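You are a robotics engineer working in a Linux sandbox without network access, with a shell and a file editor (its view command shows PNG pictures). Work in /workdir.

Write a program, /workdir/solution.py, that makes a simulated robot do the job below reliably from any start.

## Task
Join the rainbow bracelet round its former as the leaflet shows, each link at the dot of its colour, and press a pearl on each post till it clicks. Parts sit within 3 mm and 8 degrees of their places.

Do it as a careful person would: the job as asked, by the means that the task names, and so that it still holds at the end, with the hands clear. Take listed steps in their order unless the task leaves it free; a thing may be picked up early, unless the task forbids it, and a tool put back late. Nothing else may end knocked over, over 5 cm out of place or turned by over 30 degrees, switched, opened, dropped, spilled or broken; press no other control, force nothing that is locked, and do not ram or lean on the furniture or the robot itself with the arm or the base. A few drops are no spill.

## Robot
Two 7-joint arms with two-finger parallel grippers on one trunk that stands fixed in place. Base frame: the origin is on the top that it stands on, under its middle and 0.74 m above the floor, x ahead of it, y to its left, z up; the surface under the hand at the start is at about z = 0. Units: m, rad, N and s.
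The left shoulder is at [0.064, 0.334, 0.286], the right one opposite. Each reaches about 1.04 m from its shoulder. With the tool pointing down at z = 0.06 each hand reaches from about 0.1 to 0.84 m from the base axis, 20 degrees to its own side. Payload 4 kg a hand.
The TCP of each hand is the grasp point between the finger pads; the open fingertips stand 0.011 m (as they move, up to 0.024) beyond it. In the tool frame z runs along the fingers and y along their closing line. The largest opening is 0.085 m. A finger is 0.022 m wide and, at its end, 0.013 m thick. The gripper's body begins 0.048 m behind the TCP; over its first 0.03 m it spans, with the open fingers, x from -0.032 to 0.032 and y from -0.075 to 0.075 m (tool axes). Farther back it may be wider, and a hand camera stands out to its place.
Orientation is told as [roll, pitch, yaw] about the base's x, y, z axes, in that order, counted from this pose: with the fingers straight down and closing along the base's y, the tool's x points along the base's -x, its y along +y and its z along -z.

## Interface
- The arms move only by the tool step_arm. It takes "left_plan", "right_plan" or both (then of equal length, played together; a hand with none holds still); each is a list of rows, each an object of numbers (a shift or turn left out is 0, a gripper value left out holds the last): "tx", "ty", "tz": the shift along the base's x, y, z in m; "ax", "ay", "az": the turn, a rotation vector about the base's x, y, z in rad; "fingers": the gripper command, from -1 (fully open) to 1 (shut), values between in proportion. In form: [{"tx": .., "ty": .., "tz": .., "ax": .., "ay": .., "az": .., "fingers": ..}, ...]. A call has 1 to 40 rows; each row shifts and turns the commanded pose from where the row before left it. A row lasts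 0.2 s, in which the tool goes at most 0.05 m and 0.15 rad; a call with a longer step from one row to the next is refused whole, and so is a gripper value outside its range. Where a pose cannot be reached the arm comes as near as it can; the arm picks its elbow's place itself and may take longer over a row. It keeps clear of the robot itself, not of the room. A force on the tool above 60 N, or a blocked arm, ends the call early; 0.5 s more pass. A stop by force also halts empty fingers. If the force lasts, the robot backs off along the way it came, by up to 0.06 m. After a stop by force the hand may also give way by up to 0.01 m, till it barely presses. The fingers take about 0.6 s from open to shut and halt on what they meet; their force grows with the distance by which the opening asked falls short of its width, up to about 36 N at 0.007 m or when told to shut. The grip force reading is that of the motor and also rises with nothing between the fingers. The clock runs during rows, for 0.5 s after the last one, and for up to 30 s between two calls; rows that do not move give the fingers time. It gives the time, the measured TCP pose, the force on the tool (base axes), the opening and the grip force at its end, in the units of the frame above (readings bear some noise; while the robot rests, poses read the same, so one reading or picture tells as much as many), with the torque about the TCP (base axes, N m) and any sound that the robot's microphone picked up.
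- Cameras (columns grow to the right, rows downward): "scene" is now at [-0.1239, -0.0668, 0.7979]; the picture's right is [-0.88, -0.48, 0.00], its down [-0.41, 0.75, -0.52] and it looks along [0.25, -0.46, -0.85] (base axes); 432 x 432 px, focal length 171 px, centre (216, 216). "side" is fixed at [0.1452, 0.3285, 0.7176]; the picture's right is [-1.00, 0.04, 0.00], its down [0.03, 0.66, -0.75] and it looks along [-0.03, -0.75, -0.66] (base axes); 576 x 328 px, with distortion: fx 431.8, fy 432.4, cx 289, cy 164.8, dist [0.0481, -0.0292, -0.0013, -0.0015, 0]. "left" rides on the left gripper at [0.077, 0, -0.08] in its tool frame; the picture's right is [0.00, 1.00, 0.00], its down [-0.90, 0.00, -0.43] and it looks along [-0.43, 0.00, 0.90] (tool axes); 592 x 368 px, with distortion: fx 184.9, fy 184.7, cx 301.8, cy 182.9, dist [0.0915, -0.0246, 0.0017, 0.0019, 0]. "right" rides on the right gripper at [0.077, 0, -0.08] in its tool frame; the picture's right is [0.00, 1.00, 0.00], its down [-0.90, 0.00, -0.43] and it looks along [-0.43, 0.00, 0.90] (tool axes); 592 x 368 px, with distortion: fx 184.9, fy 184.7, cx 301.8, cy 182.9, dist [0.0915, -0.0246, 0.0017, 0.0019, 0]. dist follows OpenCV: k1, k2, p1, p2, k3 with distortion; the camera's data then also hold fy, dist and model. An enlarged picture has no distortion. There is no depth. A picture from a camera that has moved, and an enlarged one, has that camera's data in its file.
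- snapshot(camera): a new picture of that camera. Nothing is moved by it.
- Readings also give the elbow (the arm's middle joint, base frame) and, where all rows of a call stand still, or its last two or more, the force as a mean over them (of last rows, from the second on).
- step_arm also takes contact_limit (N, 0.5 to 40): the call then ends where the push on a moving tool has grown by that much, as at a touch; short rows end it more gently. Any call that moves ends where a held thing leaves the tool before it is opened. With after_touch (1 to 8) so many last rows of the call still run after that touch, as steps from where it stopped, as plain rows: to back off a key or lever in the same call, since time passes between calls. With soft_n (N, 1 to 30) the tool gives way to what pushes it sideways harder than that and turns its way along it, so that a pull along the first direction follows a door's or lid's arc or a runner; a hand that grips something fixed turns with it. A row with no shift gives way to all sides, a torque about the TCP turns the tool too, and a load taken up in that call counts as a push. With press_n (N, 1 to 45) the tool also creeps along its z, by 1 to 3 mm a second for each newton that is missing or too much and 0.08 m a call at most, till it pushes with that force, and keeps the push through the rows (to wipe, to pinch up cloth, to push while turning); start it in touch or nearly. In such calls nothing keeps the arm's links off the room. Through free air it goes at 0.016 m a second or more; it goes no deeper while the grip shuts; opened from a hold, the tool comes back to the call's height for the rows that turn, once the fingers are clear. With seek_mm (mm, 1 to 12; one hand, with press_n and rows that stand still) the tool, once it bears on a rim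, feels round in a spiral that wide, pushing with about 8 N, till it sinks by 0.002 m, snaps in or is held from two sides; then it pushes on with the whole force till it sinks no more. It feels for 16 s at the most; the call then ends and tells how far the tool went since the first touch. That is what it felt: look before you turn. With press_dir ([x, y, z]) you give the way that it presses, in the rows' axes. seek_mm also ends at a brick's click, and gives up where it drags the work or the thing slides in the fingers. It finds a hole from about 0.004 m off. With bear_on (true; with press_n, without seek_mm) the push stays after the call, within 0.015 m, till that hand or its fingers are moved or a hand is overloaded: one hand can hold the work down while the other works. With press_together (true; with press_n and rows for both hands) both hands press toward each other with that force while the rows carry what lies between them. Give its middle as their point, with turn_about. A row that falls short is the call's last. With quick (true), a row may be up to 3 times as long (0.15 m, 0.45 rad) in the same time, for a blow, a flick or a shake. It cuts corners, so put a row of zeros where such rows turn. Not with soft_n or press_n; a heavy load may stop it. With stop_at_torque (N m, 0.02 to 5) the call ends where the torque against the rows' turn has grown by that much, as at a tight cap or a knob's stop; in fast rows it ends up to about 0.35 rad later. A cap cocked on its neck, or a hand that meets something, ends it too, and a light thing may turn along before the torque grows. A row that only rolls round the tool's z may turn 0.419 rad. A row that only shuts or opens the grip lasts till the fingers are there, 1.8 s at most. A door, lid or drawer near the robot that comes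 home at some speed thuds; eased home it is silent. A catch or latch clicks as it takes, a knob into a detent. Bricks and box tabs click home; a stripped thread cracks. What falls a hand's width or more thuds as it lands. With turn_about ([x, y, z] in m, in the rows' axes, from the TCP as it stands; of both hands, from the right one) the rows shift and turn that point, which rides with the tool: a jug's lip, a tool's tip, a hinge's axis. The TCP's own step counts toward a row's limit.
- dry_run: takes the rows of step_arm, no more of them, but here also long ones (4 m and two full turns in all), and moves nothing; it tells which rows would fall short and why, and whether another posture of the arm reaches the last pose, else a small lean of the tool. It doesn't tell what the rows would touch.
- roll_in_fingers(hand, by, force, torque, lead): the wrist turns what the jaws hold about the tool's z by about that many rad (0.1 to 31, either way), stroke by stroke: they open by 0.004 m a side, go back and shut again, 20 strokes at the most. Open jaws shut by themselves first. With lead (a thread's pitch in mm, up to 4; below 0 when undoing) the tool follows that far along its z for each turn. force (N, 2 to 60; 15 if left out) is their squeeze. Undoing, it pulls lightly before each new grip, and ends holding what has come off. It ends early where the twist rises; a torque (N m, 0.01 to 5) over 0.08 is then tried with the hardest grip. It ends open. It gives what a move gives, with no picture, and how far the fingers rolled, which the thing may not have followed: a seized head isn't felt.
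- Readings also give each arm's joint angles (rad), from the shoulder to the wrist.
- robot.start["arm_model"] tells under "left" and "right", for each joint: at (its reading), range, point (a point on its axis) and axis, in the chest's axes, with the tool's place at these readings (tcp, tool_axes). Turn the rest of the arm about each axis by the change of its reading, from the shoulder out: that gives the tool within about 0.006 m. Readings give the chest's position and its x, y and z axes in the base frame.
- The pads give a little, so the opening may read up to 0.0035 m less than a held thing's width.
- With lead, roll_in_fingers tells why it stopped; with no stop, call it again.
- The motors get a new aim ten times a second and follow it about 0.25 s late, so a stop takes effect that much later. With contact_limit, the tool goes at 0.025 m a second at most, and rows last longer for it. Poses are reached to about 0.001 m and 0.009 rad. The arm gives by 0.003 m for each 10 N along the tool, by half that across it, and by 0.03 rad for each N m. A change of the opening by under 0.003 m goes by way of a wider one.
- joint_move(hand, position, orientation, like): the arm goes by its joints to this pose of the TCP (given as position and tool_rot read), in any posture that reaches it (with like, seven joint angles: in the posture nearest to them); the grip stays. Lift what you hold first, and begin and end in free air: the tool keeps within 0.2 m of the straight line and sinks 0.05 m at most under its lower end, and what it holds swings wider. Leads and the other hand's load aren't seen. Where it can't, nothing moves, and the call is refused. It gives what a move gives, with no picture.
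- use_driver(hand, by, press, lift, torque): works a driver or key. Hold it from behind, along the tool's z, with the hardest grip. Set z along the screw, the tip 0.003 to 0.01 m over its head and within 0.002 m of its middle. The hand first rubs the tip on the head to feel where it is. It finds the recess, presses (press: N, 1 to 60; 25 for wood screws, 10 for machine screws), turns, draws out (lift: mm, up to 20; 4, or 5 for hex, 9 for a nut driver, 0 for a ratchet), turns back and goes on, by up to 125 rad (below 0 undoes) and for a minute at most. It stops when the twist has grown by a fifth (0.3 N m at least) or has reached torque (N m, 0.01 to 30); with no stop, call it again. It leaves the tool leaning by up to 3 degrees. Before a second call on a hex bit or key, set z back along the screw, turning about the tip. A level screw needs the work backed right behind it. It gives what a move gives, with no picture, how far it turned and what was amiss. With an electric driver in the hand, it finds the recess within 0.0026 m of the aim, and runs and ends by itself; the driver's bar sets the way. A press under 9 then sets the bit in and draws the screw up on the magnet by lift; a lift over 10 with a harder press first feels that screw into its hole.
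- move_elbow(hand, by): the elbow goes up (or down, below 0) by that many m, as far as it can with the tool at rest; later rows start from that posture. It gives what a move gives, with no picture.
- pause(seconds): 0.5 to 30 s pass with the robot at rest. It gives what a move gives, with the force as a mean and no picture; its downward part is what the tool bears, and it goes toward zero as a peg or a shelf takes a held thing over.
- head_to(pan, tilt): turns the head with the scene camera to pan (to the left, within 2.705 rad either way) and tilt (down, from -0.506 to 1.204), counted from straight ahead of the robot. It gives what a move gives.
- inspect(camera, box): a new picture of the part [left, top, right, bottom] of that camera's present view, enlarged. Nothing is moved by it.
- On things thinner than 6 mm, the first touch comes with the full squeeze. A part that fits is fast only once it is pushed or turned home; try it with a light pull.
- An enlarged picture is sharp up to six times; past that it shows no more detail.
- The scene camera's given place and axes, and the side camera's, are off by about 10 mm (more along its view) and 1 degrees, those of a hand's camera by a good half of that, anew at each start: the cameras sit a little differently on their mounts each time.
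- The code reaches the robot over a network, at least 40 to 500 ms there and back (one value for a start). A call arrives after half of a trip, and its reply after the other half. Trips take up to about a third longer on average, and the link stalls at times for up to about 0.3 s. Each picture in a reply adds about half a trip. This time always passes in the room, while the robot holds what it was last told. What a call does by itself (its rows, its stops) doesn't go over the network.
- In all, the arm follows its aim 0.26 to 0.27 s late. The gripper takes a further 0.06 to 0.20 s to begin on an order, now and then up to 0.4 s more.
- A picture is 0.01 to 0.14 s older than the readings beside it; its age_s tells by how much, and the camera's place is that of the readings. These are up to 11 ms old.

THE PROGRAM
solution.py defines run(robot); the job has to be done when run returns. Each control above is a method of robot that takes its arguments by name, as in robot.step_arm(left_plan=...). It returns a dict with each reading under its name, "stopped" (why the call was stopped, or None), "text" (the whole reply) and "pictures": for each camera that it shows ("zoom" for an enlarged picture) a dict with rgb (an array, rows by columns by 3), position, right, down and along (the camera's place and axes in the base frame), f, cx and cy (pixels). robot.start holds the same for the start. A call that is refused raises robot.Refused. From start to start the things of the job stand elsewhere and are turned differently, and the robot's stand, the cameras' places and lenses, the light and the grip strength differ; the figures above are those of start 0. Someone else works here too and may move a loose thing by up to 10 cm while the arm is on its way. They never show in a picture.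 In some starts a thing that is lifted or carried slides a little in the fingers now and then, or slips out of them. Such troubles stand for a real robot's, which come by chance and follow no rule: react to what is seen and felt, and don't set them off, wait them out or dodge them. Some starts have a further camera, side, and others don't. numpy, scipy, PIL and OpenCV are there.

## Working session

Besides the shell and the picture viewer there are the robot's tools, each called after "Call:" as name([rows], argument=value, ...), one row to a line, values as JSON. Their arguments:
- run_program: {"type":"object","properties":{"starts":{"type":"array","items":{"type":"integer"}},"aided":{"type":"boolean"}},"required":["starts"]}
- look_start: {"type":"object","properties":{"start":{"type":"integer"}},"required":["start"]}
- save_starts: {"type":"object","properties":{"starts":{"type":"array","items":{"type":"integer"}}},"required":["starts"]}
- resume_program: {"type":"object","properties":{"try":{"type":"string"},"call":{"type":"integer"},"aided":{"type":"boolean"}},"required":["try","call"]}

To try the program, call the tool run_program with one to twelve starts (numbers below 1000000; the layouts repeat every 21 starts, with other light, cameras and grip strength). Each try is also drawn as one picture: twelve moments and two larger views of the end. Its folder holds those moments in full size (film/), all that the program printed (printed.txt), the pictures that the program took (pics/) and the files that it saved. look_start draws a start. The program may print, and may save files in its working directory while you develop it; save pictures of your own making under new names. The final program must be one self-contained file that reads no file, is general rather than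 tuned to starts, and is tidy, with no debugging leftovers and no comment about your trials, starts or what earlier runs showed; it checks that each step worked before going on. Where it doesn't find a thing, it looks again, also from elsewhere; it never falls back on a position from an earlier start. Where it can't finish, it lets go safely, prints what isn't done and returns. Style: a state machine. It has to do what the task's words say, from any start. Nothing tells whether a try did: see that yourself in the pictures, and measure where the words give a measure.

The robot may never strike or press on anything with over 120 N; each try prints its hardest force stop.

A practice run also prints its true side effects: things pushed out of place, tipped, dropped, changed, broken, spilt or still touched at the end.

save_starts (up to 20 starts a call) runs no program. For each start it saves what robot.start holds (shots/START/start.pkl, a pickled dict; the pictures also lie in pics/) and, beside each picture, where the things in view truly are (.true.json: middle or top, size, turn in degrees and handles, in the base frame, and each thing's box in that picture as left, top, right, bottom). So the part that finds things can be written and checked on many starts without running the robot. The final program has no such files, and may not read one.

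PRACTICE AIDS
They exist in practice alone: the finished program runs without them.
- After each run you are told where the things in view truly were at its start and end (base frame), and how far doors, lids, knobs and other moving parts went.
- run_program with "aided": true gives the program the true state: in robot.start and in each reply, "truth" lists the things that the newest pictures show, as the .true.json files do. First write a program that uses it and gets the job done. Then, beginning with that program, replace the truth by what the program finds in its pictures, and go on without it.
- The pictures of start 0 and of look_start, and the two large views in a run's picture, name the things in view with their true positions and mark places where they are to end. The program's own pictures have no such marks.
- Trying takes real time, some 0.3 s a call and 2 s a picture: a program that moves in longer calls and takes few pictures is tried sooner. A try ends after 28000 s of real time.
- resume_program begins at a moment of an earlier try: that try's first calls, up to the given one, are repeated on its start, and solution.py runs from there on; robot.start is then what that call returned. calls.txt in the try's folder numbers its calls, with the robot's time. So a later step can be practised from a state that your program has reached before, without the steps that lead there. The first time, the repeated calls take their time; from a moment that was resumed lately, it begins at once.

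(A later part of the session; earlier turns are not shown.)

```bash
cd /workdir; cat runs/034_start96/log.txt | cut -c1-190 | awk '$1>230' | grep -vE "PICK|CARRY|APPROACH|RELEASE|CHOOSE|INSPECT [lr]" | head -150
```

```text
 231.6 c89   feel 4.0 reached False off [-1.   0.9  6.3] [-0.3 -0.1 -0. ] F [ 0.7 -0.9  0.8] open 40.7
 234.5 c90 ALIGN r blue link
 236.0 c92   in fingers moved [ 0.2 -0.  -0.2] [-0.1  1.3 -0. ] open 40.7 v28 [0.77 0.77 0.77]
 236.0 c92 SET_DOWN r blue link
 242.9 c93   feel 4.0 reached False off [-0.  -0.6  3.6] [ 0.2 -0.2  0.1] F [-0.8  0.3 -0.8] open 40.7
 249.1 c97   ring re 0.4/0.0 bl 0.8/-0.1 [29] 0.77 0.61 0.3s
 249.1 c97   plan left seat w14 tilt 0 lean 10 drop 0 cost 2.37 1.8s
 249.1 c97 CHANGE_HANDS r yellow link
 261.5 c100 TAKE_OVER l yellow link
 261.5 c100   plan left seat w14 tilt 0 lean 10 drop 0 cost 2.38 1.1s
 275.2 c105     STRAYED [ 0.84  0.03 -0.43  2.04 -0.06  1.01  0.99] [-0.18  0.01 -0.19 -0.    0.01 -0.   -0.01]
 283.3 c108   again (115.5 -153.7 -0.4 | 0.1 -0.1 72.5) was (112.8 -153.1 -0.4 | -0.1 -0.3 72.5) v30 [0.84]
 287.9 c109   feel 4.0 reached True off [ 0.3  0.2 -0.4] [ 0.  -0.2  0. ] F [-0.5 -0.2  0.1] open 22.0
 289.8 c110   gripped 13.6
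 306.8 c114 ALIGN l yellow link
 308.3 c116   in fingers moved [-0.3 -0.4 -0.1] [ 0.3 -0.2 -0.2] open 13.6 v31 [0.78 0.78 0.78]
 308.3 c116 SET_DOWN l yellow link
 315.1 c117   feel 4.0 reached False off [ 1.4 -0.8  6.7] [ 0.1  0.1 -0. ] F [-0.6  0.9  1.2] open 13.6
 317.9 c118 ALIGN l yellow link
 319.3 c120   in fingers moved [-0.  0.  0.] [-0.1 -0.  -0.1] open 13.6 v32 [0.77 0.77 0.77]
 319.3 c120 SET_DOWN l yellow link
 326.2 c121   feel 4.0 reached False off [ 1.1 -0.7  6.5] [0.  0.1 0.1] F [ 0.1 -0.8  1.7] open 13.6
 329.0 c122 ALIGN l yellow link
 330.5 c124   in fingers moved [-0. -0.  0.] [-0.  0. -0.] open 13.6 v33 [0.77 0.77 0.77]
 330.5 c124 SET_DOWN l yellow link
 337.5 c125   feel 4.0 reached False off [-1.7 -1.   3.5] [-0.2  0.2  0. ] F [ 0.3 -0.4  0.5] open 13.6
 343.8 c129   ring re 0.4/0.3 ye 0.6/-0.4 bl 0.9/0.1 [34] 0.74 0.77 0.64 0.4s
 343.8 c129   plan right seat w48 tilt 0 lean 50 drop 12 cost 2.52 1.3s
 343.8 c129 CHANGE_HANDS l orange link
 367.2 c136 TAKE_OVER r orange link
 367.2 c136   plan right seat w48 tilt 0 lean 50 drop 12 cost 2.50 0.8s
 382.8 c143   again (221.0 -490.6 -0.1 | 0.2 -0.0 50.8) was (222.5 -488.8 0.2 | 0.2 0.2 50.6) v35 [0.85]
 387.2 c144   feel 4.0 reached True off [-0.6 -0.3 -0.7] [-0.3  0.  -0.2] F [ 0.7  1.  -0.9] open 56.4
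 389.2 c145   gripped 48.0
 398.0 c148 ALIGN r orange link
 399.5 c150   in fingers moved [ 1.8  0.6 -3.6] [ 6.1 -0.7  4.2] open 47.5 v36 [0.80 0.93 0.93]
 399.5 c151   ring re 0.1/0.0 ye 0.3/-0.3 bl 0.4/-0.0 [37] 0.76 0.79 0.60 0.5s
 399.5 c151 SET_DOWN r orange link
 406.8 c152   feel 4.0 reached True off [ 0.4 -0.5  0.6] [ 0.1 -0.1 -0.2] F [ 0.2  0.2 -0.2] open 47.5
 412.9 c156   ring re 0.5/0.0 or 0.6/-0.1 ye 0.3/-0.4 bl 0.4/0.0 [38] 0.76 0.87 0.81 0.67 0.8s
 412.9 c156   plan right STAGE (276.0 -459.2 -0.3 | 0.0 0.0 180.0) w48 tilt 0 lean 40 drop 0 cost 4.68 4.8s
 428.5 c161   again (112.4 -212.1 -0.5 | -0.2 0.1 -134.1) was (111.8 -210.9 0.3 | -0.1 0.0 -134.5) v39 [0.89]
 433.0 c162   feel 4.0 reached True off [-0.1 -0.9 -0.3] [-0.1  0.2 -0. ] F [-0.4  0.5 -0.5] open 56.3
 435.0 c163   gripped 48.0
 444.9 c166 ALIGN r green link
 446.4 c168   in fingers moved [-0.2  0.5 -0.9] [-0.3 -0.2  0.2] open 48.0 v40 [0.85 0.86 0.86]
 446.4 c168 SET_DOWN r green link
 453.5 c169   feel 4.0 reached False off [0.7 0.1 4.6] [-0.2  0.   0.3] F [ 1.  -0.5  0.9] open 48.0
 458.3 c171   plan right seat w14 tilt 0 lean 40 drop 0 cost 3.35 1.2s
 468.2 c176   again (277.3 -456.8 -0.3 | -0.6 0.1 180.0) was (276.0 -459.2 -0.3 | 0.0 0.0 180.0) v41 [0.86]
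 472.7 c177   feel 4.0 reached True off [ 0.2 -0.1 -0.5] [-0.1 -0.1  0.1] F [-1.2 -0.1  0. ] open 22.8
 474.7 c178   gripped 14.0
 482.1 c181 ALIGN r green link
 483.6 c183   in fingers moved [ 0.2  0.4 -2.2] [ 2.3 -0.3  2. ] open 14.0 v42 [0.77 0.78 0.78]
 483.6 c184   ring re 0.3/0.0 ye 0.2/-0.2 bl 0.3/-0.0 [43] 0.65 0.83 0.69 0.5s
 483.6 c184 SET_DOWN r green link
 491.6 c185   feel 4.0 reached False off [ 0.3 -0.3  4. ] [ 0.1 -0.3  0.3] F [-0.3 -0.3  1. ] open 14.0
 498.2 c189   ring re 0.3/0.2 or 0.7/0.0 ye 0.1/-0.1 gr 0.7/-0.3 bl 0.3/0.1 [44] 0.67 0.84 0.86 0.77 0.67 0.9s
 498.2 c189   plan right seat w14 tilt 0 lean 50 drop 0 cost 1.92 0.7s
 511.6 c195   again (326.0 -565.6 -0.3 | 0.3 -0.7 64.7) was (328.2 -563.8 0.2 | 0.3 -0.5 64.6) v45 [0.82]
 515.9 c196   feel 4.0 reached True off [-0.3  0.2  1.1] [-0.2  0.2 -0.1] F [ 0.8 -0.7 -0.4] open 21.8
 517.9 c197   gripped 13.7
 527.1 c200 ALIGN r purple link
 528.6 c202   in fingers moved [ 1.6  1.5 -1.2] [-2.5  0.5 -1. ] open 13.7 v46 [0.86 0.89 0.89]
 528.6 c203   ring re 0.8/-0.5 ye 0.5/0.2 bl 0.5/-0.1 [44, 47] 0.61 0.62 0.56 1.0s
 528.6 c203 SET_DOWN r purple link
 537.0 c204   feel 4.0 reached False off [ 0.3 -0.4  3.9] [-0.3  0.1 -0.1] F [ 0.7 -1.2  0.1] open 13.7
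 543.1 c208   ring re 0.7/0.0 or 1.3/-0.7 ye 0.4/-0.3 gr 0.7/-0.2 bl 0.4/0.2 pu 0.3/0.0 [48] 0.79 0.86 0.72 0.58 0.62 0.71 1.1s
 543.1 c208   plan left seat w13 tilt 13 lean 10 drop 4 cost 6.78 35.8s
 543.1 c208 CHANGE_HANDS r pearl 5
 584.7 c212 TAKE_OVER l pearl 5
 584.7 c212   plan left seat w13 tilt 13 lean 10 drop 4 cost 6.83 33.1s
 638.6 c222   again (299.0 -302.9 4.5 | -0.0 0.0 -180.0) was (298.7 -300.7 4.6 | -0.0 0.1 -180.0) v49 [0.98]
 643.1 c223   feel 4.0 reached True off [-1.2 -0.1  1. ] [0.1 0.2 0.1] F [ 0.2 -0.1 -0.4] open 21.5
 645.1 c224   gripped 12.3
 651.9 c227 ALIGN l pearl 5
 653.4 c229   in fingers moved [0.7 0.6 0.8] [-0.  0.  0.] open 12.3 v50 [0.81]
 653.4 c230   ring re 0.4/0.1 ye 0.8/-0.1 bl 0.6/0.1 [51] 0.73 0.78 0.62 0.6s
 653.4 c230 SET_DOWN l pearl 5
 659.9 c231   feel 4.0 reached False off [ 2.  -0.8  3.2] [ 0.1 -0.   0.2] F [ 0.4 -0.3  1.1] open 12.3
 662.2 c232 ALIGN l pearl 5
 663.7 c234   in fingers moved [-0.1  0.   0.1] [ 0.  0. -0.] open 12.3 v52 [0.86]
 663.7 c235   ring re 0.5/0.1 ye 0.8/-0.1 bl 0.8/0.1 [53] 0.72 0.79 0.62 0.6s
 663.7 c235 SET_DOWN l pearl 5
 669.9 c236   feel 4.0 reached True off [ 0.3 -0.2 -0.4] [ 0.1 -0.   0.2] F [-0.3  1.3 -0.4] open 12.3
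 675.8 c240   ring re 0.4/0.2 or 0.6/0.2 ye 0.5/0.0 gr 0.7/-0.2 bl 0.2/0.1 pu 0.8/-0.2 pe 1.0/0.5 [54] 0.72 0.87 0.80 0.66 0.63 0.72 0.97 1.2s
 675.8 c240 PRESS_ON l pearl 5
 675.8 c240   touch left (142.5 -350.4 64.6 | 180.0 22.5 -5.0) 1.6s
 685.5 c243   feel 4.0 reached True off [ 0.6  0.4 -1.1] [ 0.2 -0.2 -0.1] F [-0.3 -0.4  0.8] open 0.0
 687.8 c244   feel 4.0 reached True off [ 0.7 -0.4  2.6] [-0.1  0.1 -0. ] F [ 0.5 -0.2  3.2] open 0.0
 694.8 c249     < step_arm stopped: None heard: snap
 704.0 c253   bore down True F [-0.6  1.8 17.9] lag [ 0.3 -3.8 14.2]
 708.6 c255 INSPECT_CLOSELY l pearl 5
 727.1 c263   ring re 0.2/0.6 or 0.2/0.2 ye 0.3/0.0 gr 0.4/-0.7 bl 0.3/-0.2 pu 0.5/0.3 pe 0.2/-0.4 [55, 56] 0.71 0.84 0.72 0.62 0.66 0.73 0.94 2.2s
 727.1 c263   plan left seat w13 tilt 0 lean -60 drop 0 cost 2.67 14.4s
 755.8 c268   again (352.3 -388.4 4.6 | -0.0 0.0 120.0) was (352.8 -384.7 4.6 | -0.0 0.0 120.0) v57 [0.99]
 755.8 c268   plan left seat w13 tilt 0 lean -60 drop 0 cost 2.60 12.7s
 774.2 c272   again (325.7 -345.9 4.6 | -0.0 0.0 120.0) was (325.7 -342.8 4.6 | -0.0 0.0 120.0) v58 [0.99]
 778.8 c273   feel 4.0 reached True off [ 1.2 -0.  -0.1] [-0.1  0.2  0. ] F [ 0.2 -0.8  0.9] open 20.8
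 780.8 c274   gripped 13.3
 799.4 c279 ALIGN l pearl 6
 801.0 c281   in fingers moved [-0.3  0.3 -0.4] [-0.  -0.2  0. ] open 13.3 v59 [0.89]
 801.0 c282   ring re 0.4/0.1 ye 0.4/0.1 bl 0.3/-0.1 [55, 56, 60] 0.72 0.72 0.61 1.2s
 801.0 c282 SET_DOWN l pearl 6
 807.6 c283   feel 4.0 reached False off [ 0.  -0.2  5.4] [-0.1 -0.   0.1] F [-1.3  0.9  0.9] open 13.3
 807.6 c284     < step_arm stopped:  heard: snap
 809.9 c284   feel 14.0 reached False off [ 0.4  0.1 12.5] [-0.2  0.5 -0.4] F [-0.5  0.   2.3] open 13.3
 815.8 c288   ring re? 0.4/0.1 or? 0.2/0.2 ye? 0.4/0.1 gr 1.0/-0.2 bl 0.6/0.1 pu 0.7/0.3 pe 0.3/0.1 pe? 0.2/-0.4 [61] 0.00 0.00 0.00 0.62 0.60 0.88 0.98 0.35 1.0s
 815.8 c288   plan left seat w13 tilt 0 lean -40 drop 0 cost 1.34 4.8s
 835.0 c293   again (272.4 -261.1 4.7 | -0.0 0.0 120.0) was (271.5 -258.6 4.7 | -0.0 0.0 120.0) v62 [0.99]
 839.5 c294   feel 4.0 reached True off [ 0.3 -0.9 -0.2] [0.1 0.1 0. ] F [ 0.1 -0.2  0.8] open 21.2
 841.3 c295   gripped 13.1
 854.1 c299 ALIGN l pearl 4
 855.6 c301   in fingers moved [-0.7  0.4 -0.7] [-0. -0. -0.] open 13.1 v63 [0.93]
 855.6 c302   ring re? 0.4/0.1 ye 0.8/0.0 bl 1.0/0.1 [61, 64] 0.00 0.66 0.60 0.7s
 855.6 c302 SET_DOWN l pearl 4
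 861.7 c303   feel 4.0 reached False off [0.2 0.5 5.3] [-0.1 -0.2 -0. ] F [-0.5  0.4  0.4] open 13.1
 861.7 c304     < step_arm stopped:  heard: snap
 864.3 c304   feel 14.0 reached False off [-0.1 -1.  12.8] [-0.3  0.3 -0.1] F [-0.2  1.6  1.4] open 13.1
 870.0 c308   ring re? 0.4/0.1 or 0.6/0.0 ye 0.9/-0.3 gr 0.2/-0.1 bl 0.8/0.2 pu 0.9/0.1 pe 0.5/0.2 pe 0.5/0.3 pe 0.6/0.1 [65] 0.00 0.81 0.76 0.86 0.67 0.66 0.98 0.94 0.98 1.2s
 870.0 c308   plan left seat w13 tilt 0 lean -40 drop 0 cost 0.75 5.5s
 885.0 c313   again (245.8 -217.5 4.7 | 0.0 -0.0 -0.0) was (244.5 -216.4 4.7 | 0.0 -0.0 -0.0) v66 [0.99]
 889.5 c314   feel 4.0 reached True off [ 0.3 -0.6 -0.3] [ 0.1 -0.2  0.1] F [-0.1 -0.3 -0.3] open 21.4
 891.5 c315   gripped 12.9
 898.6 c318 ALIGN l pearl 1
 900.1 c320   in fingers moved [0.3 0.5 0.1] [-0. -0. -0.] open 12.9 v67 [0.89]
 900.1 c321   ring re 0.2/-0.0 ye 0.3/0.2 bl 0.4/0.0 [65, 68] 0.35 0.67 0.53 1.0s
 900.1 c321 SET_DOWN l pearl 1
 906.7 c322   feel 4.0 reached False off [ 0.4 -0.1  4.8] [-0.   0.1 -0.1] F [0.  0.5 1.2] open 12.9
 906.7 c323     < step_arm stopped:  heard: snap
 909.0 c323   feel 14.0 reached False off [-0.1  0.  12.8] [-0.1  0.3 -0.2] F [-0.6  0.2  0.7] open 12.9
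 914.9 c327   ring re 1.0/0.2 or 0.4/0.0 ye 0.3/-0.3 gr 0.2/-0.1 bl 0.4/0.0 pu 0.4/0.5 pe 0.4/0.4 pe 0.2/0.0 pe 0.3/-0.1 pe 0.2/0.1 [69] 0.72 0.83 0.64 0.43 0.53 0.81 0.98 0.99 0.91 0.80 1.4
 914.9 c327   plan left seat w13 tilt 0 lean -30 drop 0 cost 0.76 3.6s
 929.4 c332   again (352.1 -387.2 4.6 | -0.0 -0.1 60.0) was (352.3 -388.4 4.6 | -0.1 -0.0 60.0) v70 [0.99]
 933.8 c333   feel 4.0 reached True off [-0.7  0.5 -1. ] [-0.2  0.1 -0.1] F [ 0.  -0.5  0.9] open 20.8
 935.8 c334   gripped 12.9
 941.3 c336 ALIGN l pearl 2
 942.8 c338   in fingers moved [0.1 0.4 0.1] [0. 0. 0.] open 12.9 v71 [0.85]
 942.8 c339   ring re 0.8/0.0 ye 0.6/-0.4 bl 0.6/-0.0 [69, 72] 0.66 0.63 0.60 1.0s
 942.8 c339 SET_DOWN l pearl 2
 949.4 c340   feel 4.0 reached False off [ 0.  -0.7  5.2] [-0.2  0.  -0.1] F [1.4 0.5 1.5] open 12.9
 949.4 c341     < step_arm stopped:  heard: snap
 951.9 c341   feel 14.0 reached False off [ 0.6 -0.2 13. ] [-0.2  0.1 -0.1] F [-0.3  0.4  0.9] open 12.9
 957.8 c345   ring re 1.0/0.0 or 1.0/0.5 ye 0.9/-0.2 gr 0.8/-0.3 bl 1.0/0.4 pu 0.8/0.4 pe 0.7/0.0 pe 0.6/0.1 pe 1.0/0.1 pe 1.1/-0.1 pe 0.8/-0.0 [73] 0.72 0.79 0.72 0.50 0.66 0.62 0.99 0.97 0
 957.8 c345   plan left seat w13 tilt 0 lean -30 drop 0 cost 0.61 3.0s
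 972.1 c350   again (378.6 -429.8 4.6 | -0.0 -0.0 90.0) was (379.7 -426.6 4.6 | -0.0 0.0 90.0) v74 [0.99]
 976.7 c351   feel 4.0 reached True off [-0.1  0.1  0. ] [0.  0.  0.2] F [-0.1 -0.5  0.4] open 21.5
 978.9 c352   gripped 12.5
 987.7 c355 ALIGN l pearl 3
 989.1 c357   in fingers moved [0.2 0.3 0.1] [0. 0. 0.] open 12.5 v75 [0.88]
```

```bash
cd /workdir; cat runs/034_start96/log.txt | cut -c1-230 | awk '$1>990' | grep -vE "PICK|CARRY|APPROACH|RELEASE|CHOOSE|INSPECT [lr]" | head -60; echo; cat runs/034_start125/log.txt | cut -c1-190 | awk '$1>270 && $1<470' | grep -vE "PICK|CARRY|APPROACH|RELEASE|CHOOSE|INSPECT [lr]"
```

```text
 995.8 c359   feel 4.0 reached False off [-0.3 -0.4  4.8] [ 0.1 -0.2  0. ] F [-0.1  0.8  1.1] open 12.5
 995.8 c360     < step_arm stopped:  heard: snap
 998.2 c360   feel 14.0 reached False off [ 0.   0.6 12.5] [-0.1  0.1 -0.1] F [-0.6  1.5  1. ] open 12.5
1004.0 c364   ring re? 0.9/-0.1 or 1.2/-0.3 ye 1.1/-0.0 gr 1.2/-0.2 bl 0.9/0.2 pu 1.1/0.1 pe? 0.7/0.0 pe 0.8/0.1 pe 1.1/-0.1 pe 0.9/0.2 pe 0.8/0.1 pe 1.3/0.2 [77] 0.00 0.72 0.86 0.67 0.66 0.59 0.00 0.98 0.84 0.98 0.97 0.98 1.7s
1004.0 c364 CHECK_ALL l pearl 3
1004.0 c364 INSPECT_CLOSELY l pearl 3
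1028.8 c373   ring re 1.2/0.0 or 0.8/-0.5 ye 0.0/0.4 gr 0.7/-0.9 bl 0.6/-0.4 pu 0.3/1.5 pe 0.4/0.3 pe 0.4/0.1 pe 0.6/0.2 pe 0.5/-0.4 pe 0.5/-0.2 pe 0.7/-0.1 [78, 79] 0.62 0.81 0.65 0.45 0.54 0.58 0.89 0.89 0.88 0.80 0.87 0.80 3.2s
1028.8 c373 SEARCH l purple link
1045.7 c379   identify purple (147.0 -309.5 22.1 | 1.7 -2.1 105.9) False v81 [0.36 0.37 0.41 0.34 0.21 0.20 0.20 0.15] []
1060.7 c384   identify purple (141.3 -314.3 11.3 | 1.2 5.2 107.0) False v83 [0.31 0.32 0.34 0.32 0.21 0.13 0.19 0.23] []
1060.7 c385   identify purple (140.7 -314.6 9.9 | 10.7 4.8 107.3) False v84 [0.32 0.28 0.30 0.34 0.21 0.12 0.22 0.19] []
1072.7 c389   identify purple (147.6 -309.5 20.6 | -0.1 -0.8 106.1) False v86 [0.41 0.45 0.42 0.43 0.21 0.26 0.19 0.14] []
1072.7 c390   identify purple (144.1 -310.5 14.7 | 0.8 -0.7 112.3) False v87 [0.44 0.43 0.43 0.43 0.16 0.24 0.20 0.19] []
1087.7 c395   identify purple (144.0 -309.0 13.7 | -0.7 -4.7 114.7) False v89 [0.32 0.32 0.33 0.39 0.25 0.14 0.16 0.12] []
1105.0 c401   identify purple (141.8 -314.4 13.2 | 8.6 5.8 106.5) False v91 [0.23 0.30 0.23 0.31 0.23 0.11 0.22 0.20] []
1105.0 c402   identify purple (140.2 -314.6 10.2 | 1.7 5.3 107.0) False v92 [0.31 0.31 0.33 0.34 0.20 0.10 0.16 0.22] []
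1115.5 c406   identify purple (154.3 -317.4 13.4 | -8.6 15.5 81.6) False v94 [0.16 0.16 0.25 0.26 0.17 0.08 0.18 0.16] []
1115.5 c407   identify purple (153.5 -320.7 18.1 | 142.3 -75.9 156.5) False v95 [0.32 0.36 0.28 0.32 0.38 0.17 0.14 0.21] []
1137.7 c415   identify purple (145.8 -312.2 10.9 | 0.5 1.6 105.6) False v98 [0.40 0.18 0.39 0.20 0.19 0.18 0.15 0.13] []
1148.1 c420   identify purple (149.6 -313.6 12.0 | -1.7 8.7 110.4) False v100 [0.17 0.43 0.17 0.28 0.19 0.13 0.17 0.20] []
1160.9 c425   identify purple (148.6 -328.8 17.5 | 20.4 52.2 111.1) False v102 [0.15 0.09 0.21 0.18 0.16 0.14 0.22 0.16] []
1167.9 c429   identify purple (149.9 -309.5 9.7 | 0.6 -0.2 105.0) False v104 [0.19 0.54 0.55 0.55 0.18 0.15 0.14 0.21] []
1167.9 c430   identify purple (147.1 -310.5 11.1 | -12.4 4.2 133.7) False v105 [0.22 0.15 0.29 0.14 0.14 0.13 0.12 0.14] []
1211.8 c444   examine purple [ 149. -307.   20.] (147.9 -310.2 12.7 | 0.8 2.3 105.2) tilt 2 best 0.61 v109 [] 13.5s
1211.8 c444 CHECK_ALL l purple link
1211.8 c444 INSPECT_CLOSELY l purple link
1244.1 c452   ring re 0.6/-0.1 or 0.6/0.4 ye 0.4/0.5 gr 0.8/-0.6 bl 0.4/0.0 pu 0.6/1.0 pe 0.4/0.1 pe 0.5/-0.1 pe 0.6/0.0 pe 0.6/-0.6 pe 0.5/-0.4 pe 0.7/-0.2 [110, 111] 0.71 0.83 0.67 0.49 0.63 0.57 0.96 0.96 0.97 0.88 0.95 0.89 3.
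1250.8 c453 END

 275.0 c117   again (202.6 -490.4 0.1 | -0.3 -0.1 31.9) was (202.7 -490.1 0.1 | -0.0 -0.0 32.1) v33 [0.93]
 278.7 c118   feel 4.0 reached True off [ 0.1 -0.4 -0.3] [ 0.1  0.2 -0.3] F [ 0.2  0.2 -0.1] open 55.6
 280.5 c119   gripped 48.0
 287.8 c122 ALIGN r orange link
 289.0 c124   in fingers moved [-0.4 -0.2 -0.5] [-1.1  1.5  0.4] open 48.0 v34 [0.87 0.87 0.87]
 289.0 c125   ring re 0.7/-0.1 ye 0.6/0.1 bl 0.3/0.1 [32, 35] 0.75 0.77 0.64 1.0s
 289.0 c125 SET_DOWN r orange link
 295.2 c126   feel 4.0 reached True off [ 0.1 -0.1 -0.1] [-0.1  0.   0.1] F [0.6 0.3 1. ] open 48.0
 300.0 c130   ring re 0.9/-0.3 or 1.0/0.0 ye 0.6/0.1 bl 0.3/0.0 [36] 0.76 0.89 0.80 0.68 0.7s
 300.0 c130   no plan 1.3s
 300.0 c130 DRAG r green link
 300.0 c130   stroke [-17. -17.   0.]
 300.0 c130   !! Hindered the fingertips can't get at the green part
 300.0 c130 RECOVER r green link
 307.4 c132 INSPECT_CLOSELY r green link
 327.1 c141   ring re 0.3/0.0 or 0.3/-0.2 ye 0.1/0.1 bl 0.4/-0.0 [37, 38] 0.75 0.83 0.87 0.77 1.4s
 327.1 c141 SEARCH r green link
 337.0 c147   identify green (356.7 -135.5 21.6 | -176.1 5.3 70.4) False v40 [0.06 0.11 0.07 0.13 0.08 0.14 0.13 0.08] []
 337.0 c148   identify green (512.7 -328.0 13.3 | -171.2 -59.3 -144.7) False v41 [0.05 0.06 0.08 0.08 0.20 0.08 0.08 0.06] []
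 337.0 c149   identify purple (423.0 -498.5 10.3 | 1.4 76.1 44.7) False v42 [0.29 0.17 0.32 0.19 0.35 0.42 0.09 0.55] []
 337.0 c150   identify pearl (277.3 -231.1 5.2 | 0.0 -0.1 -0.0) True v43 [0.96] []
 337.0 c151   identify pearl (241.1 -196.3 5.2 | 0.1 -0.0 0.0) True v44 [0.95] []
 337.0 c152   identify pearl (313.3 -265.7 5.2 | 0.0 -0.1 -0.0) True v45 [0.95] []
 337.0 c153   identify pearl (205.1 -161.7 5.2 | 0.1 -0.0 -0.0) True v46 [0.96] []
 337.0 c154   identify pearl (349.3 -300.3 5.2 | 0.0 -0.1 0.0) True v47 [0.93] []
 337.0 c155   identify pearl (385.4 -334.9 5.2 | -0.0 -0.1 0.0) True v48 [0.92] []
 357.2 c160   identify green (-3.3 -218.6 0.1 | 0.4 -0.0 -115.6) True v50 [0.87 0.87] []
 357.2 c161   identify purple (422.1 -477.7 0.0 | 0.1 -0.4 44.2) True v51 [0.84 0.22] []
 357.2 c161   plan right STAGE (255.6 -399.0 0.2 | 0.0 0.0 -150.0) w48 tilt 0 lean 40 drop 0 cost 5.68 4.6s
 372.8 c166   again (-4.7 -220.7 0.1 | 0.3 0.1 -115.8) was (-3.3 -218.6 0.1 | 0.4 -0.0 -115.6) v52 [0.90]
 376.3 c167   feel 4.0 reached True off [-0.6 -0.4 -0.2] [-0.1  0.1  0.1] F [ 0.1 -0.2  0. ] open 55.9
 377.8 c168   gripped 47.8
 386.9 c171 ALIGN r green link
 388.1 c173   in fingers moved [ 0.  -0.2 -0.2] [0.1 0.  0. ] open 47.8 v53 [0.87 0.87 0.87]
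 388.1 c173 SET_DOWN r green link
 394.9 c174   feel 4.0 reached False off [0.2 0.1 4.1] [ 0.1 -0.4 -0.1] F [ 0.  -0.1 -0.3] open 47.8
 399.4 c176   plan right seat w14 tilt 0 lean 40 drop 0 cost 3.58 0.9s
 406.1 c180   again (256.2 -397.3 -0.5 | -0.2 -0.4 -150.2) was (255.6 -399.0 0.2 | 0.0 0.0 -150.0) v54 [0.86]
 409.9 c181   feel 4.0 reached True off [0.1 0.  0. ] [ 0.2 -0.  -0.1] F [-0.3 -0.1  0.4] open 22.0
 411.4 c182   gripped 13.9
 417.7 c185 ALIGN r green link
 418.9 c187   in fingers moved [ 0.9 -0.9 -1.4] [2.8 0.6 0.9] open 13.9 v55 [0.76 0.78 0.78]
 418.9 c188   ring re 0.2/-0.0 ye 0.6/-0.0 bl 0.2/0.0 [56] 0.68 0.85 0.72 0.6s
 418.9 c188 SET_DOWN r green link
 426.0 c189   feel 4.0 reached False off [-0.2 -0.3  4.7] [-0.1  0.1 -0. ] F [-0.1  0.9  1.4] open 13.9
 431.4 c193   ring re 0.6/-0.1 or 1.4/-0.6 ye 0.2/0.1 gr 0.5/-0.1 bl 0.5/0.2 [57] 0.72 0.82 0.87 0.76 0.67 0.9s
 431.4 c193   plan right seat w14 tilt 0 lean 40 drop 0 cost 2.18 0.7s
 442.4 c199   again (421.3 -473.7 -0.4 | 0.2 -0.1 44.5) was (422.1 -477.7 0.0 | 0.1 -0.4 44.2) v58 [0.87]
 442.4 c199   plan right seat w14 tilt 0 lean 40 drop 0 cost 2.10 0.8s
 447.3 c203   again (421.2 -473.7 -0.6 | 0.3 -0.1 44.5) was (421.3 -473.7 -0.4 | 0.2 -0.1 44.5) v59 [0.85]
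 451.1 c204   feel 4.0 reached True off [-0.7  0.2  0.6] [-0.   0.1 -0.2] F [-0.4  0.6 -0.4] open 22.9
 452.8 c205   gripped 13.6
 461.4 c208 ALIGN r purple link
 462.6 c210   in fingers moved [ 1.5  0.4 -1.6] [1.6 0.1 3.6] open 14.0 v60 [0.74 0.77 0.76]
 462.6 c211   ring re 0.7/0.0 ye 0.4/0.2 bl 0.4/-0.0 [57, 61] 0.70 0.73 0.64 1.1s
 462.6 c211 SET_DOWN r purple link
 469.9 c212   feel 4.0 reached False off [-0.6 -0.3  4.1] [ 0.1 -0.2  0. ] F [0.9 0.2 0.5] open 14.0
```

```bash
cd /workdir; cat dev/src/20_vision.py; cat dev/mv.py dev/off.py
```

```text
# ---------------------------------------------------------------- pictures

class View:
    """A picture with its camera. The mount (shift, rotation vector) corrects the camera's told pose."""

    def __init__(self, picture, mount=np.zeros(6)):
        self.rgb = np.ascontiguousarray(picture["rgb"])
        self.height, self.width = self.rgb.shape[:2]
        left, _, right = np.linalg.svd(np.array([picture["right"], picture["down"], picture["along"]]).T)
        self.told = pose(picture["position"], left @ right)
        self.focal = np.array([picture["f"], picture.get("fy") or picture["f"]])
        self.centre = np.array([picture["cx"], picture["cy"]]) - 0.5
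        self.distortion = np.zeros(5) if picture.get("dist") is None else np.array(picture["dist"], float)
        self._hsv = self._gradients = None
        self.tool = None
        self.screens = []  # Tests of which points the hand and its load hide.
        self.remount(mount)

    def remount(self, mount):
        self.camera = self.told @ pose(mount[:3], rotation(mount[3:]))
        self.eye = self.camera[:3, 3]

    def project(self, points):
        """Pixels of points; those behind the camera land far outside the picture."""
        local = (np.asarray(points) - self.eye) @ self.camera[:3, :3]
        ahead = local[..., 2] > 0.3 * norm(local)
        depth = np.where(ahead, local[..., 2], 1.0)
        x, y = local[..., 0] / depth, local[..., 1] / depth
        if self.distortion.any():
            k1, k2, p1, p2, k3 = self.distortion
            r2 = x * x + y * y
            ahead = ahead & (r2 < 4.0)
            gain = 1 + r2 * (k1 + r2 * (k2 + r2 * k3))
            x, y = x * gain + 2 * p1 * x * y + p2 * (r2 + 2 * x * x), y * gain + p1 * (r2 + 2 * y * y) + 2 * p2 * x * y
        return np.where(ahead[..., None], np.stack([x, y], -1) * self.focal + self.centre, -1e4)

    def rays(self, pixels):
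        flat = (np.asarray(pixels, float).reshape(-1, 1, 2) - self.centre) / self.focal
        flat = cv2.undistortPoints(flat, np.eye(3), self.distortion).reshape(np.shape(pixels))
        return unit(np.concatenate([flat, np.ones_like(flat[..., :1])], -1)) @ self.camera[:3, :3].T

    def on_plane(self, pixels, z):
        rays = self.rays(pixels)
        return self.eye + rays * ((z - self.eye[2]) / np.minimum(rays[..., 2], -0.02))[..., None]

    def off_sight(self, points, target):
        """How far points are from the line of sight to a target."""
        return norm(np.cross(points - self.eye, unit(target - self.eye)))

    def pixels_per_metre(self, point):
        return self.focal[0] / max((point - self.eye) @ self.camera[:3, 2], 0.02)

    def box_round(self, point, span):
        """The part of the picture round a point that shows about span metres from top to bottom."""
        size = np.array([self.width, self.height])
        half = size / 2 * np.clip(span * self.pixels_per_metre(point) / self.height, 1 / 6, 1)
        centre = np.clip(self.project(point), half, size - half)
        return np.round(np.r_[centre - half, centre + half]).astype(int).tolist()

    def contains(self, pixels, border=2):
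        return ((pixels >= border) & (pixels < np.array([self.width, self.height]) - 1 - border)).all(-1)

    @staticmethod
    def sample(image, pixels):
        pixels = np.asarray(pixels, np.float32)
        if pixels.ndim == 2:
            return View.sample(image, pixels[None])[0]
        return cv2.remap(image, pixels[..., 0], pixels[..., 1], cv2.INTER_LINEAR)

    @property
    def hsv(self):
        if self._hsv is None:
            self._hsv = cv2.cvtColor(cv2.GaussianBlur(self.rgb.astype(np.float32) / 255, (0, 0), 0.6), cv2.COLOR_RGB2HSV)
        return self._hsv

    def mask(self, colour, pale=False):
        """The pixels of a colour; with pale also those that glare has thinned, unless they could be wood."""
        first, last, saturation = HUES[colour]
        hue, sat, value = cv2.split(self.hsv)
        if pale:
            saturation = np.where((hue > 21) & (hue < 44), saturation, 0.7 * saturation)
        return (((hue - first) % 360 <= (last - first) % 360) & (sat > saturation) & (sat * value > 0.06)).astype(np.uint8)

    def edges(self, pixels, normals, reach):
        """Along each normal: the offsets tried, and the strength (0 to 1) of a like-directed edge at each."""
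        if self._gradients is None:
            image = cv2.GaussianBlur(np.log(self.rgb.astype(np.float32) + 40), (0, 0), 1.0)
            self._gradients = [cv2.Sobel(image, cv2.CV_32F, dx, 1 - dx, scale=1 / 8) for dx in (1, 0)]
        step = 0.5
        offsets = np.arange(-np.ceil(reach / step) - 1, np.ceil(reach / step) + 2) * step
        places = pixels[:, None] + normals[:, None] * offsets[:, None]
        gx, gy = (cv2.remap(g, *places.astype(np.float32).transpose(2, 0, 1), cv2.INTER_CUBIC) for g in self._gradients)
        nx, ny = normals.T[:, :, None, None]
        across, along = norm(gx * nx + gy * ny), norm(gy * nx - gx * ny)
        before, here, after = across[:, :-2], across[:, 1:-1], across[:, 2:]
        peak = (here > before) & (here >= after)
        fine = np.where(peak, 0.5 * (before - after) / np.minimum(before - 2 * here + after, -1e-9), 0)
        aligned = (here ** 2 / (here ** 2 + along[:, 1:-1] ** 2 + 1e-12)) ** 3
        return offsets[1:-1] + step * fine, peak * aligned * here ** 2 / (here ** 2 + 0.045 ** 2), places[:, 1:-1]


def match_edges(view, points, tangents, spread, allowed=None):
    """For model edge points: their pixels, normals, the offset to the nearest edge seen, and its weight."""
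    pixels = view.project(points)
    direction = view.project(points + 0.1 * MM * tangents) - pixels
    normals = unit(direction[:, ::-1] * [1, -1])
    offsets, strength, places = view.edges(pixels, normals, 2.5 * spread)
    if allowed is not None:
        strength = strength * allowed(places)
    likelihood = strength * np.exp(-0.5 * (offsets / spread) ** 2)
    total = likelihood.sum(1)
    sharp = likelihood ** 2
    usable = view.contains(pixels) & (norm(direction) > 0.02 * MM * view.pixels_per_metre(points.mean(0)))
    return pixels, normals, (sharp * offsets).sum(1) / (sharp.sum(1) + 1e-12), usable * total / (total + 0.25), usable


Fit = namedtuple("Fit", "pose score")
# How far from the model's edges (mm) the picture's edges are sought, round by round.
WIDEST_SEARCH = (2.5, 1.5, 1.0, 0.7, 0.5, 0.35, 0.25, 0.18, 0.18)
WIDE_SEARCH, NARROW_SEARCH = WIDEST_SEARCH[1:], WIDEST_SEARCH[4:]
# How far a part may be from a first guess: three shifts in mm and three turns in degrees.
ON_LEVEL_GROUND, AT_KNOWN_TILT, ANYHOW = (3, 3, 0.3, 0.4, 0.4, 10), (3, 3, 3, 0.5, 0.5, 15), (4, 4, 4, 15, 15, 15)
IN_SEAT, ON_PINS, ACROSS_SIGHT = (1, 1, 0.6, 1.5, 1.5, 2), (0.5, 0.5, 0.2, 0.2, 0.2, 1.5), (3, 0.5, 0.3, 0.5, 0.5, 0.5)
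IN_FINGERS, TWISTED, SLID = (0.6, 0.3, 0.6, 1, 1.5, 1), (1.5, 0.5, 1.5, 6, 1.5, 6), (2, 0.5, 2, 4, 8, 4)


def fit_shape(views, kind, start, freedom, spreads=WIDE_SEARCH, others=(), axes=np.eye(3)):
    """Fit a part's edges to the pictures.

    freedom: how far the part may be from start, as three shifts (mm) and three turns (degrees) along
    the axes. others: parts that may stand before it. The score is the share of the part's edges that
    are seen where the fitted pose puts them.
    """
    shape, current = shape_of(kind), start.copy()
    stiffness = np.diag(1 / (np.array(freedom) * np.repeat([MM, DEG], 3))) @ np.kron(np.eye(2), axes.T)
    nearby = [None if kind == "pearl" else cv2.dilate(view.mask(kind, pale=True), np.ones((7, 7), np.uint8)).astype(np.float32)
              for view in views]
    score = 0.0
    for spread in spreads:
        outlines = []
        for view in views:
            points, tangents, coloured = shape.contour(apply(inverse(current), view.eye))
            keep = np.ones(len(points), bool)
            for hides in view.screens + [other.hides for other in others]:
                keep &= ~hides(apply(current, points), view.eye)
            outlines.append((points[keep], tangents[keep], coloured[keep]))
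        for _ in range(2):
            middle = apply(current, shape.middle)
            drift = np.r_[middle - apply(start, shape.middle), difference(start, current)[1]]
            rows, wanted, found, sought = [stiffness], [-stiffness @ drift], 0.0, 0
            for view, near, (points, tangents, coloured) in zip(views, nearby, outlines):
                if len(points) < 6:
                    continue
                points = apply(current, points)
                width = max(spread * MM * view.pixels_per_metre(middle), 0.9)
                allowed = None if near is None else (
                    lambda places: np.where(coloured[:, None], 0.15 + 0.85 * View.sample(near, places), 1.0))
                pixels, normals, offsets, weights, usable = match_edges(view, points, tangents @ current[:3, :3].T, width, allowed)
                slope = np.stack([((view.project(points + 0.1 * MM * axis) - pixels) * normals).sum(1)
                                  for axis in np.eye(3)], 1) / (0.1 * MM)
                scale = np.sqrt(weights) / (1.5 * width)
                rows.append(np.hstack([slope, np.cross(points - middle, slope)]) * scale[:, None])
                wanted.append(offsets * scale)
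                found, sought = found + weights.sum() / 0.8, sought + usable.sum()
            step = np.linalg.lstsq(np.vstack(rows), np.concatenate(wanted), rcond=None)[0]
            current = shift(*(middle + step[:3])) @ turn(*step[3:]) @ shift(*-middle) @ current
            score = found / max(sought, 20)
    return Fit(current, score)


def silhouette(view, pieces, part_pose):
    image = np.zeros((view.height, view.width), np.uint8)
    pixels = np.round(view.project(apply(part_pose, np.concatenate(pieces))) * 4).astype(np.int32)
    for corners in np.split(pixels, np.cumsum([len(piece) for piece in pieces])[:-1]):
        cv2.fillConvexPoly(image, cv2.convexHull(corners), 1, shift=2)
    return image


def blobs(mask, least=3):
    """Connected patches of a mask: centre, area and the patch's own mask."""
    count, labels, stats, centres = cv2.connectedComponentsWithStats(mask)
    return [(centres[k], stats[k, cv2.CC_STAT_AREA], labels == k) for k in range(1, count)
            if stats[k, cv2.CC_STAT_AREA] >= least]


def plane_area(view, pixel, z):
    """The area of the level plane z that one pixel covers."""
    a, b, c = view.on_plane(pixel + np.array([[0, 0], [1, 0], [0, 1]]), z)
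    return norm(np.cross(b - a, c - a))


# ---------------------------------------------------------------- the former

def find_former(view, z=DISC_HEIGHT):
    """The former's pose from its coloured dots, with the pixels of those seen; None if it isn't seen."""
    spots = []
    for index, colour in enumerate(RING_COLOURS):
        for centre, area, _ in blobs(view.mask(colour), 6):
            if 0.4 < area * plane_area(view, centre, z) / (np.pi * DOT_RADIUS ** 2) < 1.7:
                spots.append((index, centre, view.on_plane(centre, z)))
    wood, best, best_count = view.mask("wood").astype(np.float32), None, 2
    model = dot_places(np.eye(4))
    for (i, _, a), (j, _, b) in itertools.combinations(spots, 2):
        if i == j or abs(norm(b - a) / norm(model[j] - model[i]) - 1) > 0.15:
            continue
        guess = turn(z=bearing(b - a) - bearing(model[j] - model[i]))
        guess[:3, 3] = (a + b) / 2 - apply(guess, (model[i] + model[j]) / 2)
        places = dot_places(guess)
        seen = {k: centre for k, centre, place in spots if norm(place - places[k]) < 7 * MM}
        face = apply(guess, polar(DOT_RING, (30 + 60 * np.arange(6)) * DEG + 12 * DEG))
        if len(seen) > best_count and View.sample(wood, view.project(np.vstack([face, guess[:3, 3]]))).mean() > 0.4:
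            best, best_count = (guess, seen), len(seen)
    return best


def calibrate(sightings, former):
    """The camera's mount and the former's pose from (view, dots seen) pairs, and the misfit in pixels."""
    def unpack(x):
        for view, _ in sightings:
            view.remount(x[:6])
        return pose(x[6:9], rotation([0, 0, x[9]]))

    def prior(x):
        return 0.3 * np.r_[x[:3] / (6 * MM), x[3:6] / (0.7 * DEG), (x[8] - DISC_HEIGHT) / (3 * MM)]

    def centre_misfit(x):
        places = dot_places(unpack(x))
        return np.concatenate([view.project(places[k]) - pixel for view, dots in sightings for k, pixel in dots.items()] + [prior(x)])

    def rim_misfit(x, targets):
        points = apply(unpack(x), rims)
        return np.concatenate([((view.project(points) - pixels) * normals).sum(1) * weights
                               for (view, _), (pixels, normals, weights) in zip(sightings, targets)] + [prior(x)])

    angles = np.arange(24) * 15 * DEG
    rims = (dot_places(np.eye(4))[:, None] + polar(DOT_RADIUS, angles)).reshape(-1, 3)
    tangents = np.tile(polar(1.0, angles + 90 * DEG), (6, 1))
    x = np.r_[np.zeros(6), former[:3, 3], bearing(former[:3, 0])]
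    x = least_squares(centre_misfit, x, loss="soft_l1", f_scale=0.5, x_scale=0.01).x
    for spread in (2.0, 1.2):
        former, targets = unpack(x), []
        for view, dots in sightings:
            pixels, normals, offsets, weights, _ = match_edges(view, apply(former, rims), tangents @ former[:3, :3].T, spread)
            targets.append((pixels + normals * offsets[:, None], normals, (weights > 0.4) & np.repeat([k in dots for k in range(6)], 24)))
        solution = least_squares(rim_misfit, x, args=(targets,), loss="cauchy", f_scale=0.4, x_scale=0.01)
        x = solution.x
    return x[:6], unpack(x), np.median(np.abs(solution.fun[solution.fun != 0]))
"""montage of logged views: python3 dev/mv.py RUN START cols scale id id ..."""
import sys,pickle,cv2,numpy as np
run,start,cols,scale=int(sys.argv[1]),int(sys.argv[2]),int(sys.argv[3]),float(sys.argv[4])
D=pickle.load(open(f'/workdir/runs/{run:03d}_start{start}/data.pkl','rb')); ims=[]
for k in map(int,sys.argv[5:]):
    im=cv2.imdecode(D['views'][k]['png'],1)[...,::-1].copy(); im=cv2.resize(im,(int(592*scale),int(368*scale)),interpolation=cv2.INTER_AREA); cv2.putText(im,str(k),(5,20),0,0.7,(0,0,255),2); ims.append(im)
while len(ims)%cols: ims.append(ims[0]*0)
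cv2.imwrite('/workdir/my/a.png',np.vstack([np.hstack(ims[i:i+cols]) for i in range(0,len(ims),cols)]))
"""offline scene helper"""
from core import *
import pickle
class FakeRobot:
    class Refused(Exception): pass
    def __init__(s,n): s.start=pickle.load(open(f'/workdir/shots/{n}/start.pkl','rb'))
def make(n,centre,red,seated=('red',),leaflet=None):
    job=Job(FakeRobot(n)); sc=job.scene
    sc.former=pose((*centre,DISC_HEIGHT),rotation([0,0,red*DEG]))
    sc.leaflet=leaflet if leaflet is not None else pose((centre[0]+0.2,centre[1]+0.2,0),rotation([0,0,45*DEG]))
    for c in seated: sc.links[c].pose,sc.links[c].seated=seat_of(sc.former,c),True
    return job
```

```bash
cd /workdir; grep -E "green|leaflet|calibrated" runs/034_start125/log.txt | head -12 | cut -c1-200; echo; cat runs/034_start117/log.txt | cut -c1-230 | awk '$1>820 && $1<1080' | grep -vE "PICK|CARRY|APPROACH|RELEASE|CHOOSE|INSPECT [lr]" | head -60; cat dev/t45.py
```

```text
  15.8 c12   leaflet (375.7 -186.5 0.0 | 0.0 0.0 37.4) 2.7s
  60.3 c30   calibrated [ 3.9 -2.4 -3.7 -8.6  1.   5.9] (156.0 -339.6 12.2 | 0.0 0.0 45.0) 0.16
  60.3 c30   leaflet (396.3 -202.1 0.0 | 0.0 0.0 43.1) 3.0s
  74.1 c39   identify green (358.6 -141.7 -0.1 | -0.0 -0.2 -157.3) True v11 [0.37 0.64] []
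 171.5 c78   calibrated [ 2.2 -0.9 -2.6  8.2  1.5  0.1] (155.6 -339.0 12.5 | 0.0 0.0 44.6) 0.19
 300.0 c130 DRAG r green link
 300.0 c130   !! Hindered the fingertips can't get at the green part
 300.0 c130 RECOVER r green link
 307.4 c132 INSPECT_CLOSELY r green link
 327.1 c141 CHOOSE r green link
 327.1 c141 SEARCH r green link
 337.0 c147   identify green (356.7 -135.5 21.6 | -176.1 5.3 70.4) False v40 [0.06 0.11 0.07 0.13 0.08 0.14 0.13 0.08] []

 825.6 c313   again (379.2 -428.7 5.8 | -0.0 -0.0 90.0) was (379.1 -427.7 5.7 | -0.0 0.0 90.0) v69 [0.99]
 829.9 c314   feel 4.0 reached True off [ 0.6 -0.2 -0.3] [-0.  -0.1 -0.2] F [-0.3  0.3 -1. ] open 21.1
 831.8 c315   gripped 13.1
 840.7 c318 ALIGN l pearl 3
 842.2 c320   in fingers moved [-0.2 -0.5 -0.3] [-0.   0.1 -0. ] open 13.1 v70 [0.84]
 842.2 c321   ring re 0.4/-0.0 ye 1.0/0.0 bl 0.5/0.1 [68, 71] 0.54 0.75 0.64 0.9s
 842.2 c321 SET_DOWN l pearl 3
 848.2 c322   feel 4.0 reached False off [ 0.4 -0.1  4.5] [-0.1 -0.   0. ] F [-0.1  0.9  1.2] open 13.1
 848.2 c323     < step_arm stopped:  heard: snap
 850.5 c323   feel 14.0 reached False off [ 0.6 -0.2 12.8] [ 0.1  0.1 -0.1] F [-0.2  1.5  0.8] open 13.1
 856.2 c327   ring re? 0.4/-0.0 or 1.1/-0.1 ye 1.0/-0.1 gr 0.7/-0.1 bl 0.8/0.3 pu 1.2/0.1 pe 1.2/0.3 pe? 0.8/-0.1 pe 1.0/0.2 pe 0.7/0.3 pe 1.0/-0.0 pe 1.1/0.3 [72] 0.00 0.65 0.77 0.59 0.60 0.49 0.98 0.00 0.97 0.97 0.81 0.96 1.6s
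 856.2 c327 CHECK_ALL l pearl 3
 856.2 c327 INSPECT_CLOSELY l pearl 3
 879.1 c336   ring re 0.6/0.0 or 0.8/0.3 ye 0.3/0.0 gr 1.0/-0.9 bl 1.3/-0.3 pu 0.9/0.7 pe 0.9/-0.4 pe 0.6/-0.4 pe 0.7/-0.4 pe 0.3/-0.4 pe 0.2/-0.4 pe? 1.1/0.3 [73, 74] 0.58 0.75 0.57 0.51 0.58 0.47 0.77 0.78 0.82 0.80 0.71 0.67 2.
 879.1 c336 SEARCH l pearl 3
 888.3 c341   identify pearl (169.8 -374.9 13.1 | 0.0 -0.0 0.0) False v76 [0.59] []
 888.3 c342   identify pearl (170.0 -280.3 13.1 | -0.0 0.0 -0.0) False v77 [0.24] []
 888.3 c343   identify pearl (326.7 -145.7 0.8 | 0.0 0.0 -0.0) False v78 [0.13] []
 903.4 c348   identify pearl (182.2 -365.7 13.2 | 0.1 0.1 0.0) False v80 [0.76] []
 903.4 c349   identify pearl (-172.2 75.0 0.8 | -0.0 0.0 -0.0) False v81 [0.24] []
 903.4 c350   identify pearl (-119.5 142.6 5.8 | 0.0 0.0 0.0) False v82 [0.04] []
 916.0 c355   identify pearl (181.4 -365.8 13.1 | 0.1 0.1 0.0) False v84 [0.90] []
 916.0 c356   identify pearl (175.7 -14.9 0.8 | 0.0 0.0 -0.0) False v85 [0.46] []
 916.0 c357   identify pearl (167.1 -281.0 13.1 | 0.0 0.0 0.0) False v86 [0.31] []
 947.7 c368   examine pearl [ 181. -366.   19.] (181.6 -364.7 34.3 | 0.0 0.1 -30.0) tilt 0 best 0.87 v89  [] 10.7s
 947.7 c368 PRESS_ON l pearl 3
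 947.7 c368   touch left (186.4 -362.7 71.1 | 180.0 7.5 10.0) 4.7s
 974.0 c373   feel 4.0 reached True off [0.6 0.  0. ] [-0.1  0.2  0. ] F [0.1 0.4 0.7] open 0.2
 976.1 c374   feel 4.0 reached True off [ 0.1 -0.2  1.7] [ 0.3 -0.2 -0. ] F [0.2 0.5 1.8] open 0.2
1000.4 c388   bore down False F [ 0.5  4.1 28.2] lag [ 2.7 -4.8 23.5]
1005.2 c390   feel 4.0 reached True off [0.3 0.  1.3] [-0.2  0.1  0. ] F [ 0.7 -0.2  2.5] open 0.2
1029.5 c404   bore down False F [ 1.   2.5 28.1] lag [ 2.8 -6.5 23.6]
1034.2 c406 INSPECT_CLOSELY l pearl 3
1051.9 c414   ring re 0.6/-0.5 or 0.4/0.4 ye 0.4/0.1 gr 0.7/0.0 bl 0.7/-0.2 pu 1.1/0.6 pe 0.4/-0.2 pe 1.0/0.1 pe 0.6/0.1 pe 0.7/0.1 pe 0.7/-0.1 pe 0.6/-0.2 [90, 91] 0.62 0.76 0.66 0.46 0.60 0.51 0.90 0.94 0.94 0.95 0.93 0.88 3.0s
1051.9 c414 CHECK_ALL l pearl 3
1051.9 c414 INSPECT_CLOSELY l pearl 3
1072.2 c422   ring re 0.6/-0.2 or 0.4/0.7 ye 0.3/0.2 gr 0.6/0.0 bl 0.7/-0.1 pu 0.9/0.6 pe 0.4/-0.1 pe 1.0/0.2 pe 0.6/0.1 pe 0.6/0.2 pe 0.7/0.1 pe 0.5/-0.0 [92, 93] 0.63 0.77 0.63 0.46 0.59 0.49 0.85 0.92 0.93 0.93 0.89 0.83 2.7s
1078.9 c423 END
from core import *
from off import make
import time
job=make(0,(0.1552,-0.2688),45,RING_COLOURS); sc=job.scene; pl=job.planner; sc.leaflet=pose((0.9,0.5,0))
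sc.bare_table=np.array([[.35,-.1,0],[.3,-.35,0.],[.25,-.42,0]])
lean=lambda T:round(np.degrees(np.arctan2(-T[2,0],-T[2,2])))
p=sc.pearls[0]
for r in (23,15,10):
  for a in range(0,360,60):
    p.pose=resting(PEARL,pose(sc.centre+polar(r*MM,a*DEG))@turn(z=1)@turn(y=85*DEG)@shift(*-PEARL.middle),DISC_HEIGHT+BOSS_HEIGHT)
    g=[len(pl.grasps(h,p)) for h in job.hands]; st=pl.stroke(p)
    try: h,T,q=pl.touch(job.hands,p,st); s=f'{h.side} lean {lean(T)} push.stroke {T[:3,2]@unit(st):.2f} contact {np.round(apply(inverse(T),p.middle)*1e3,1)}'
    except Hindered as e: s='none'
    print(r,a,g,np.round(st*1e3),s)
```

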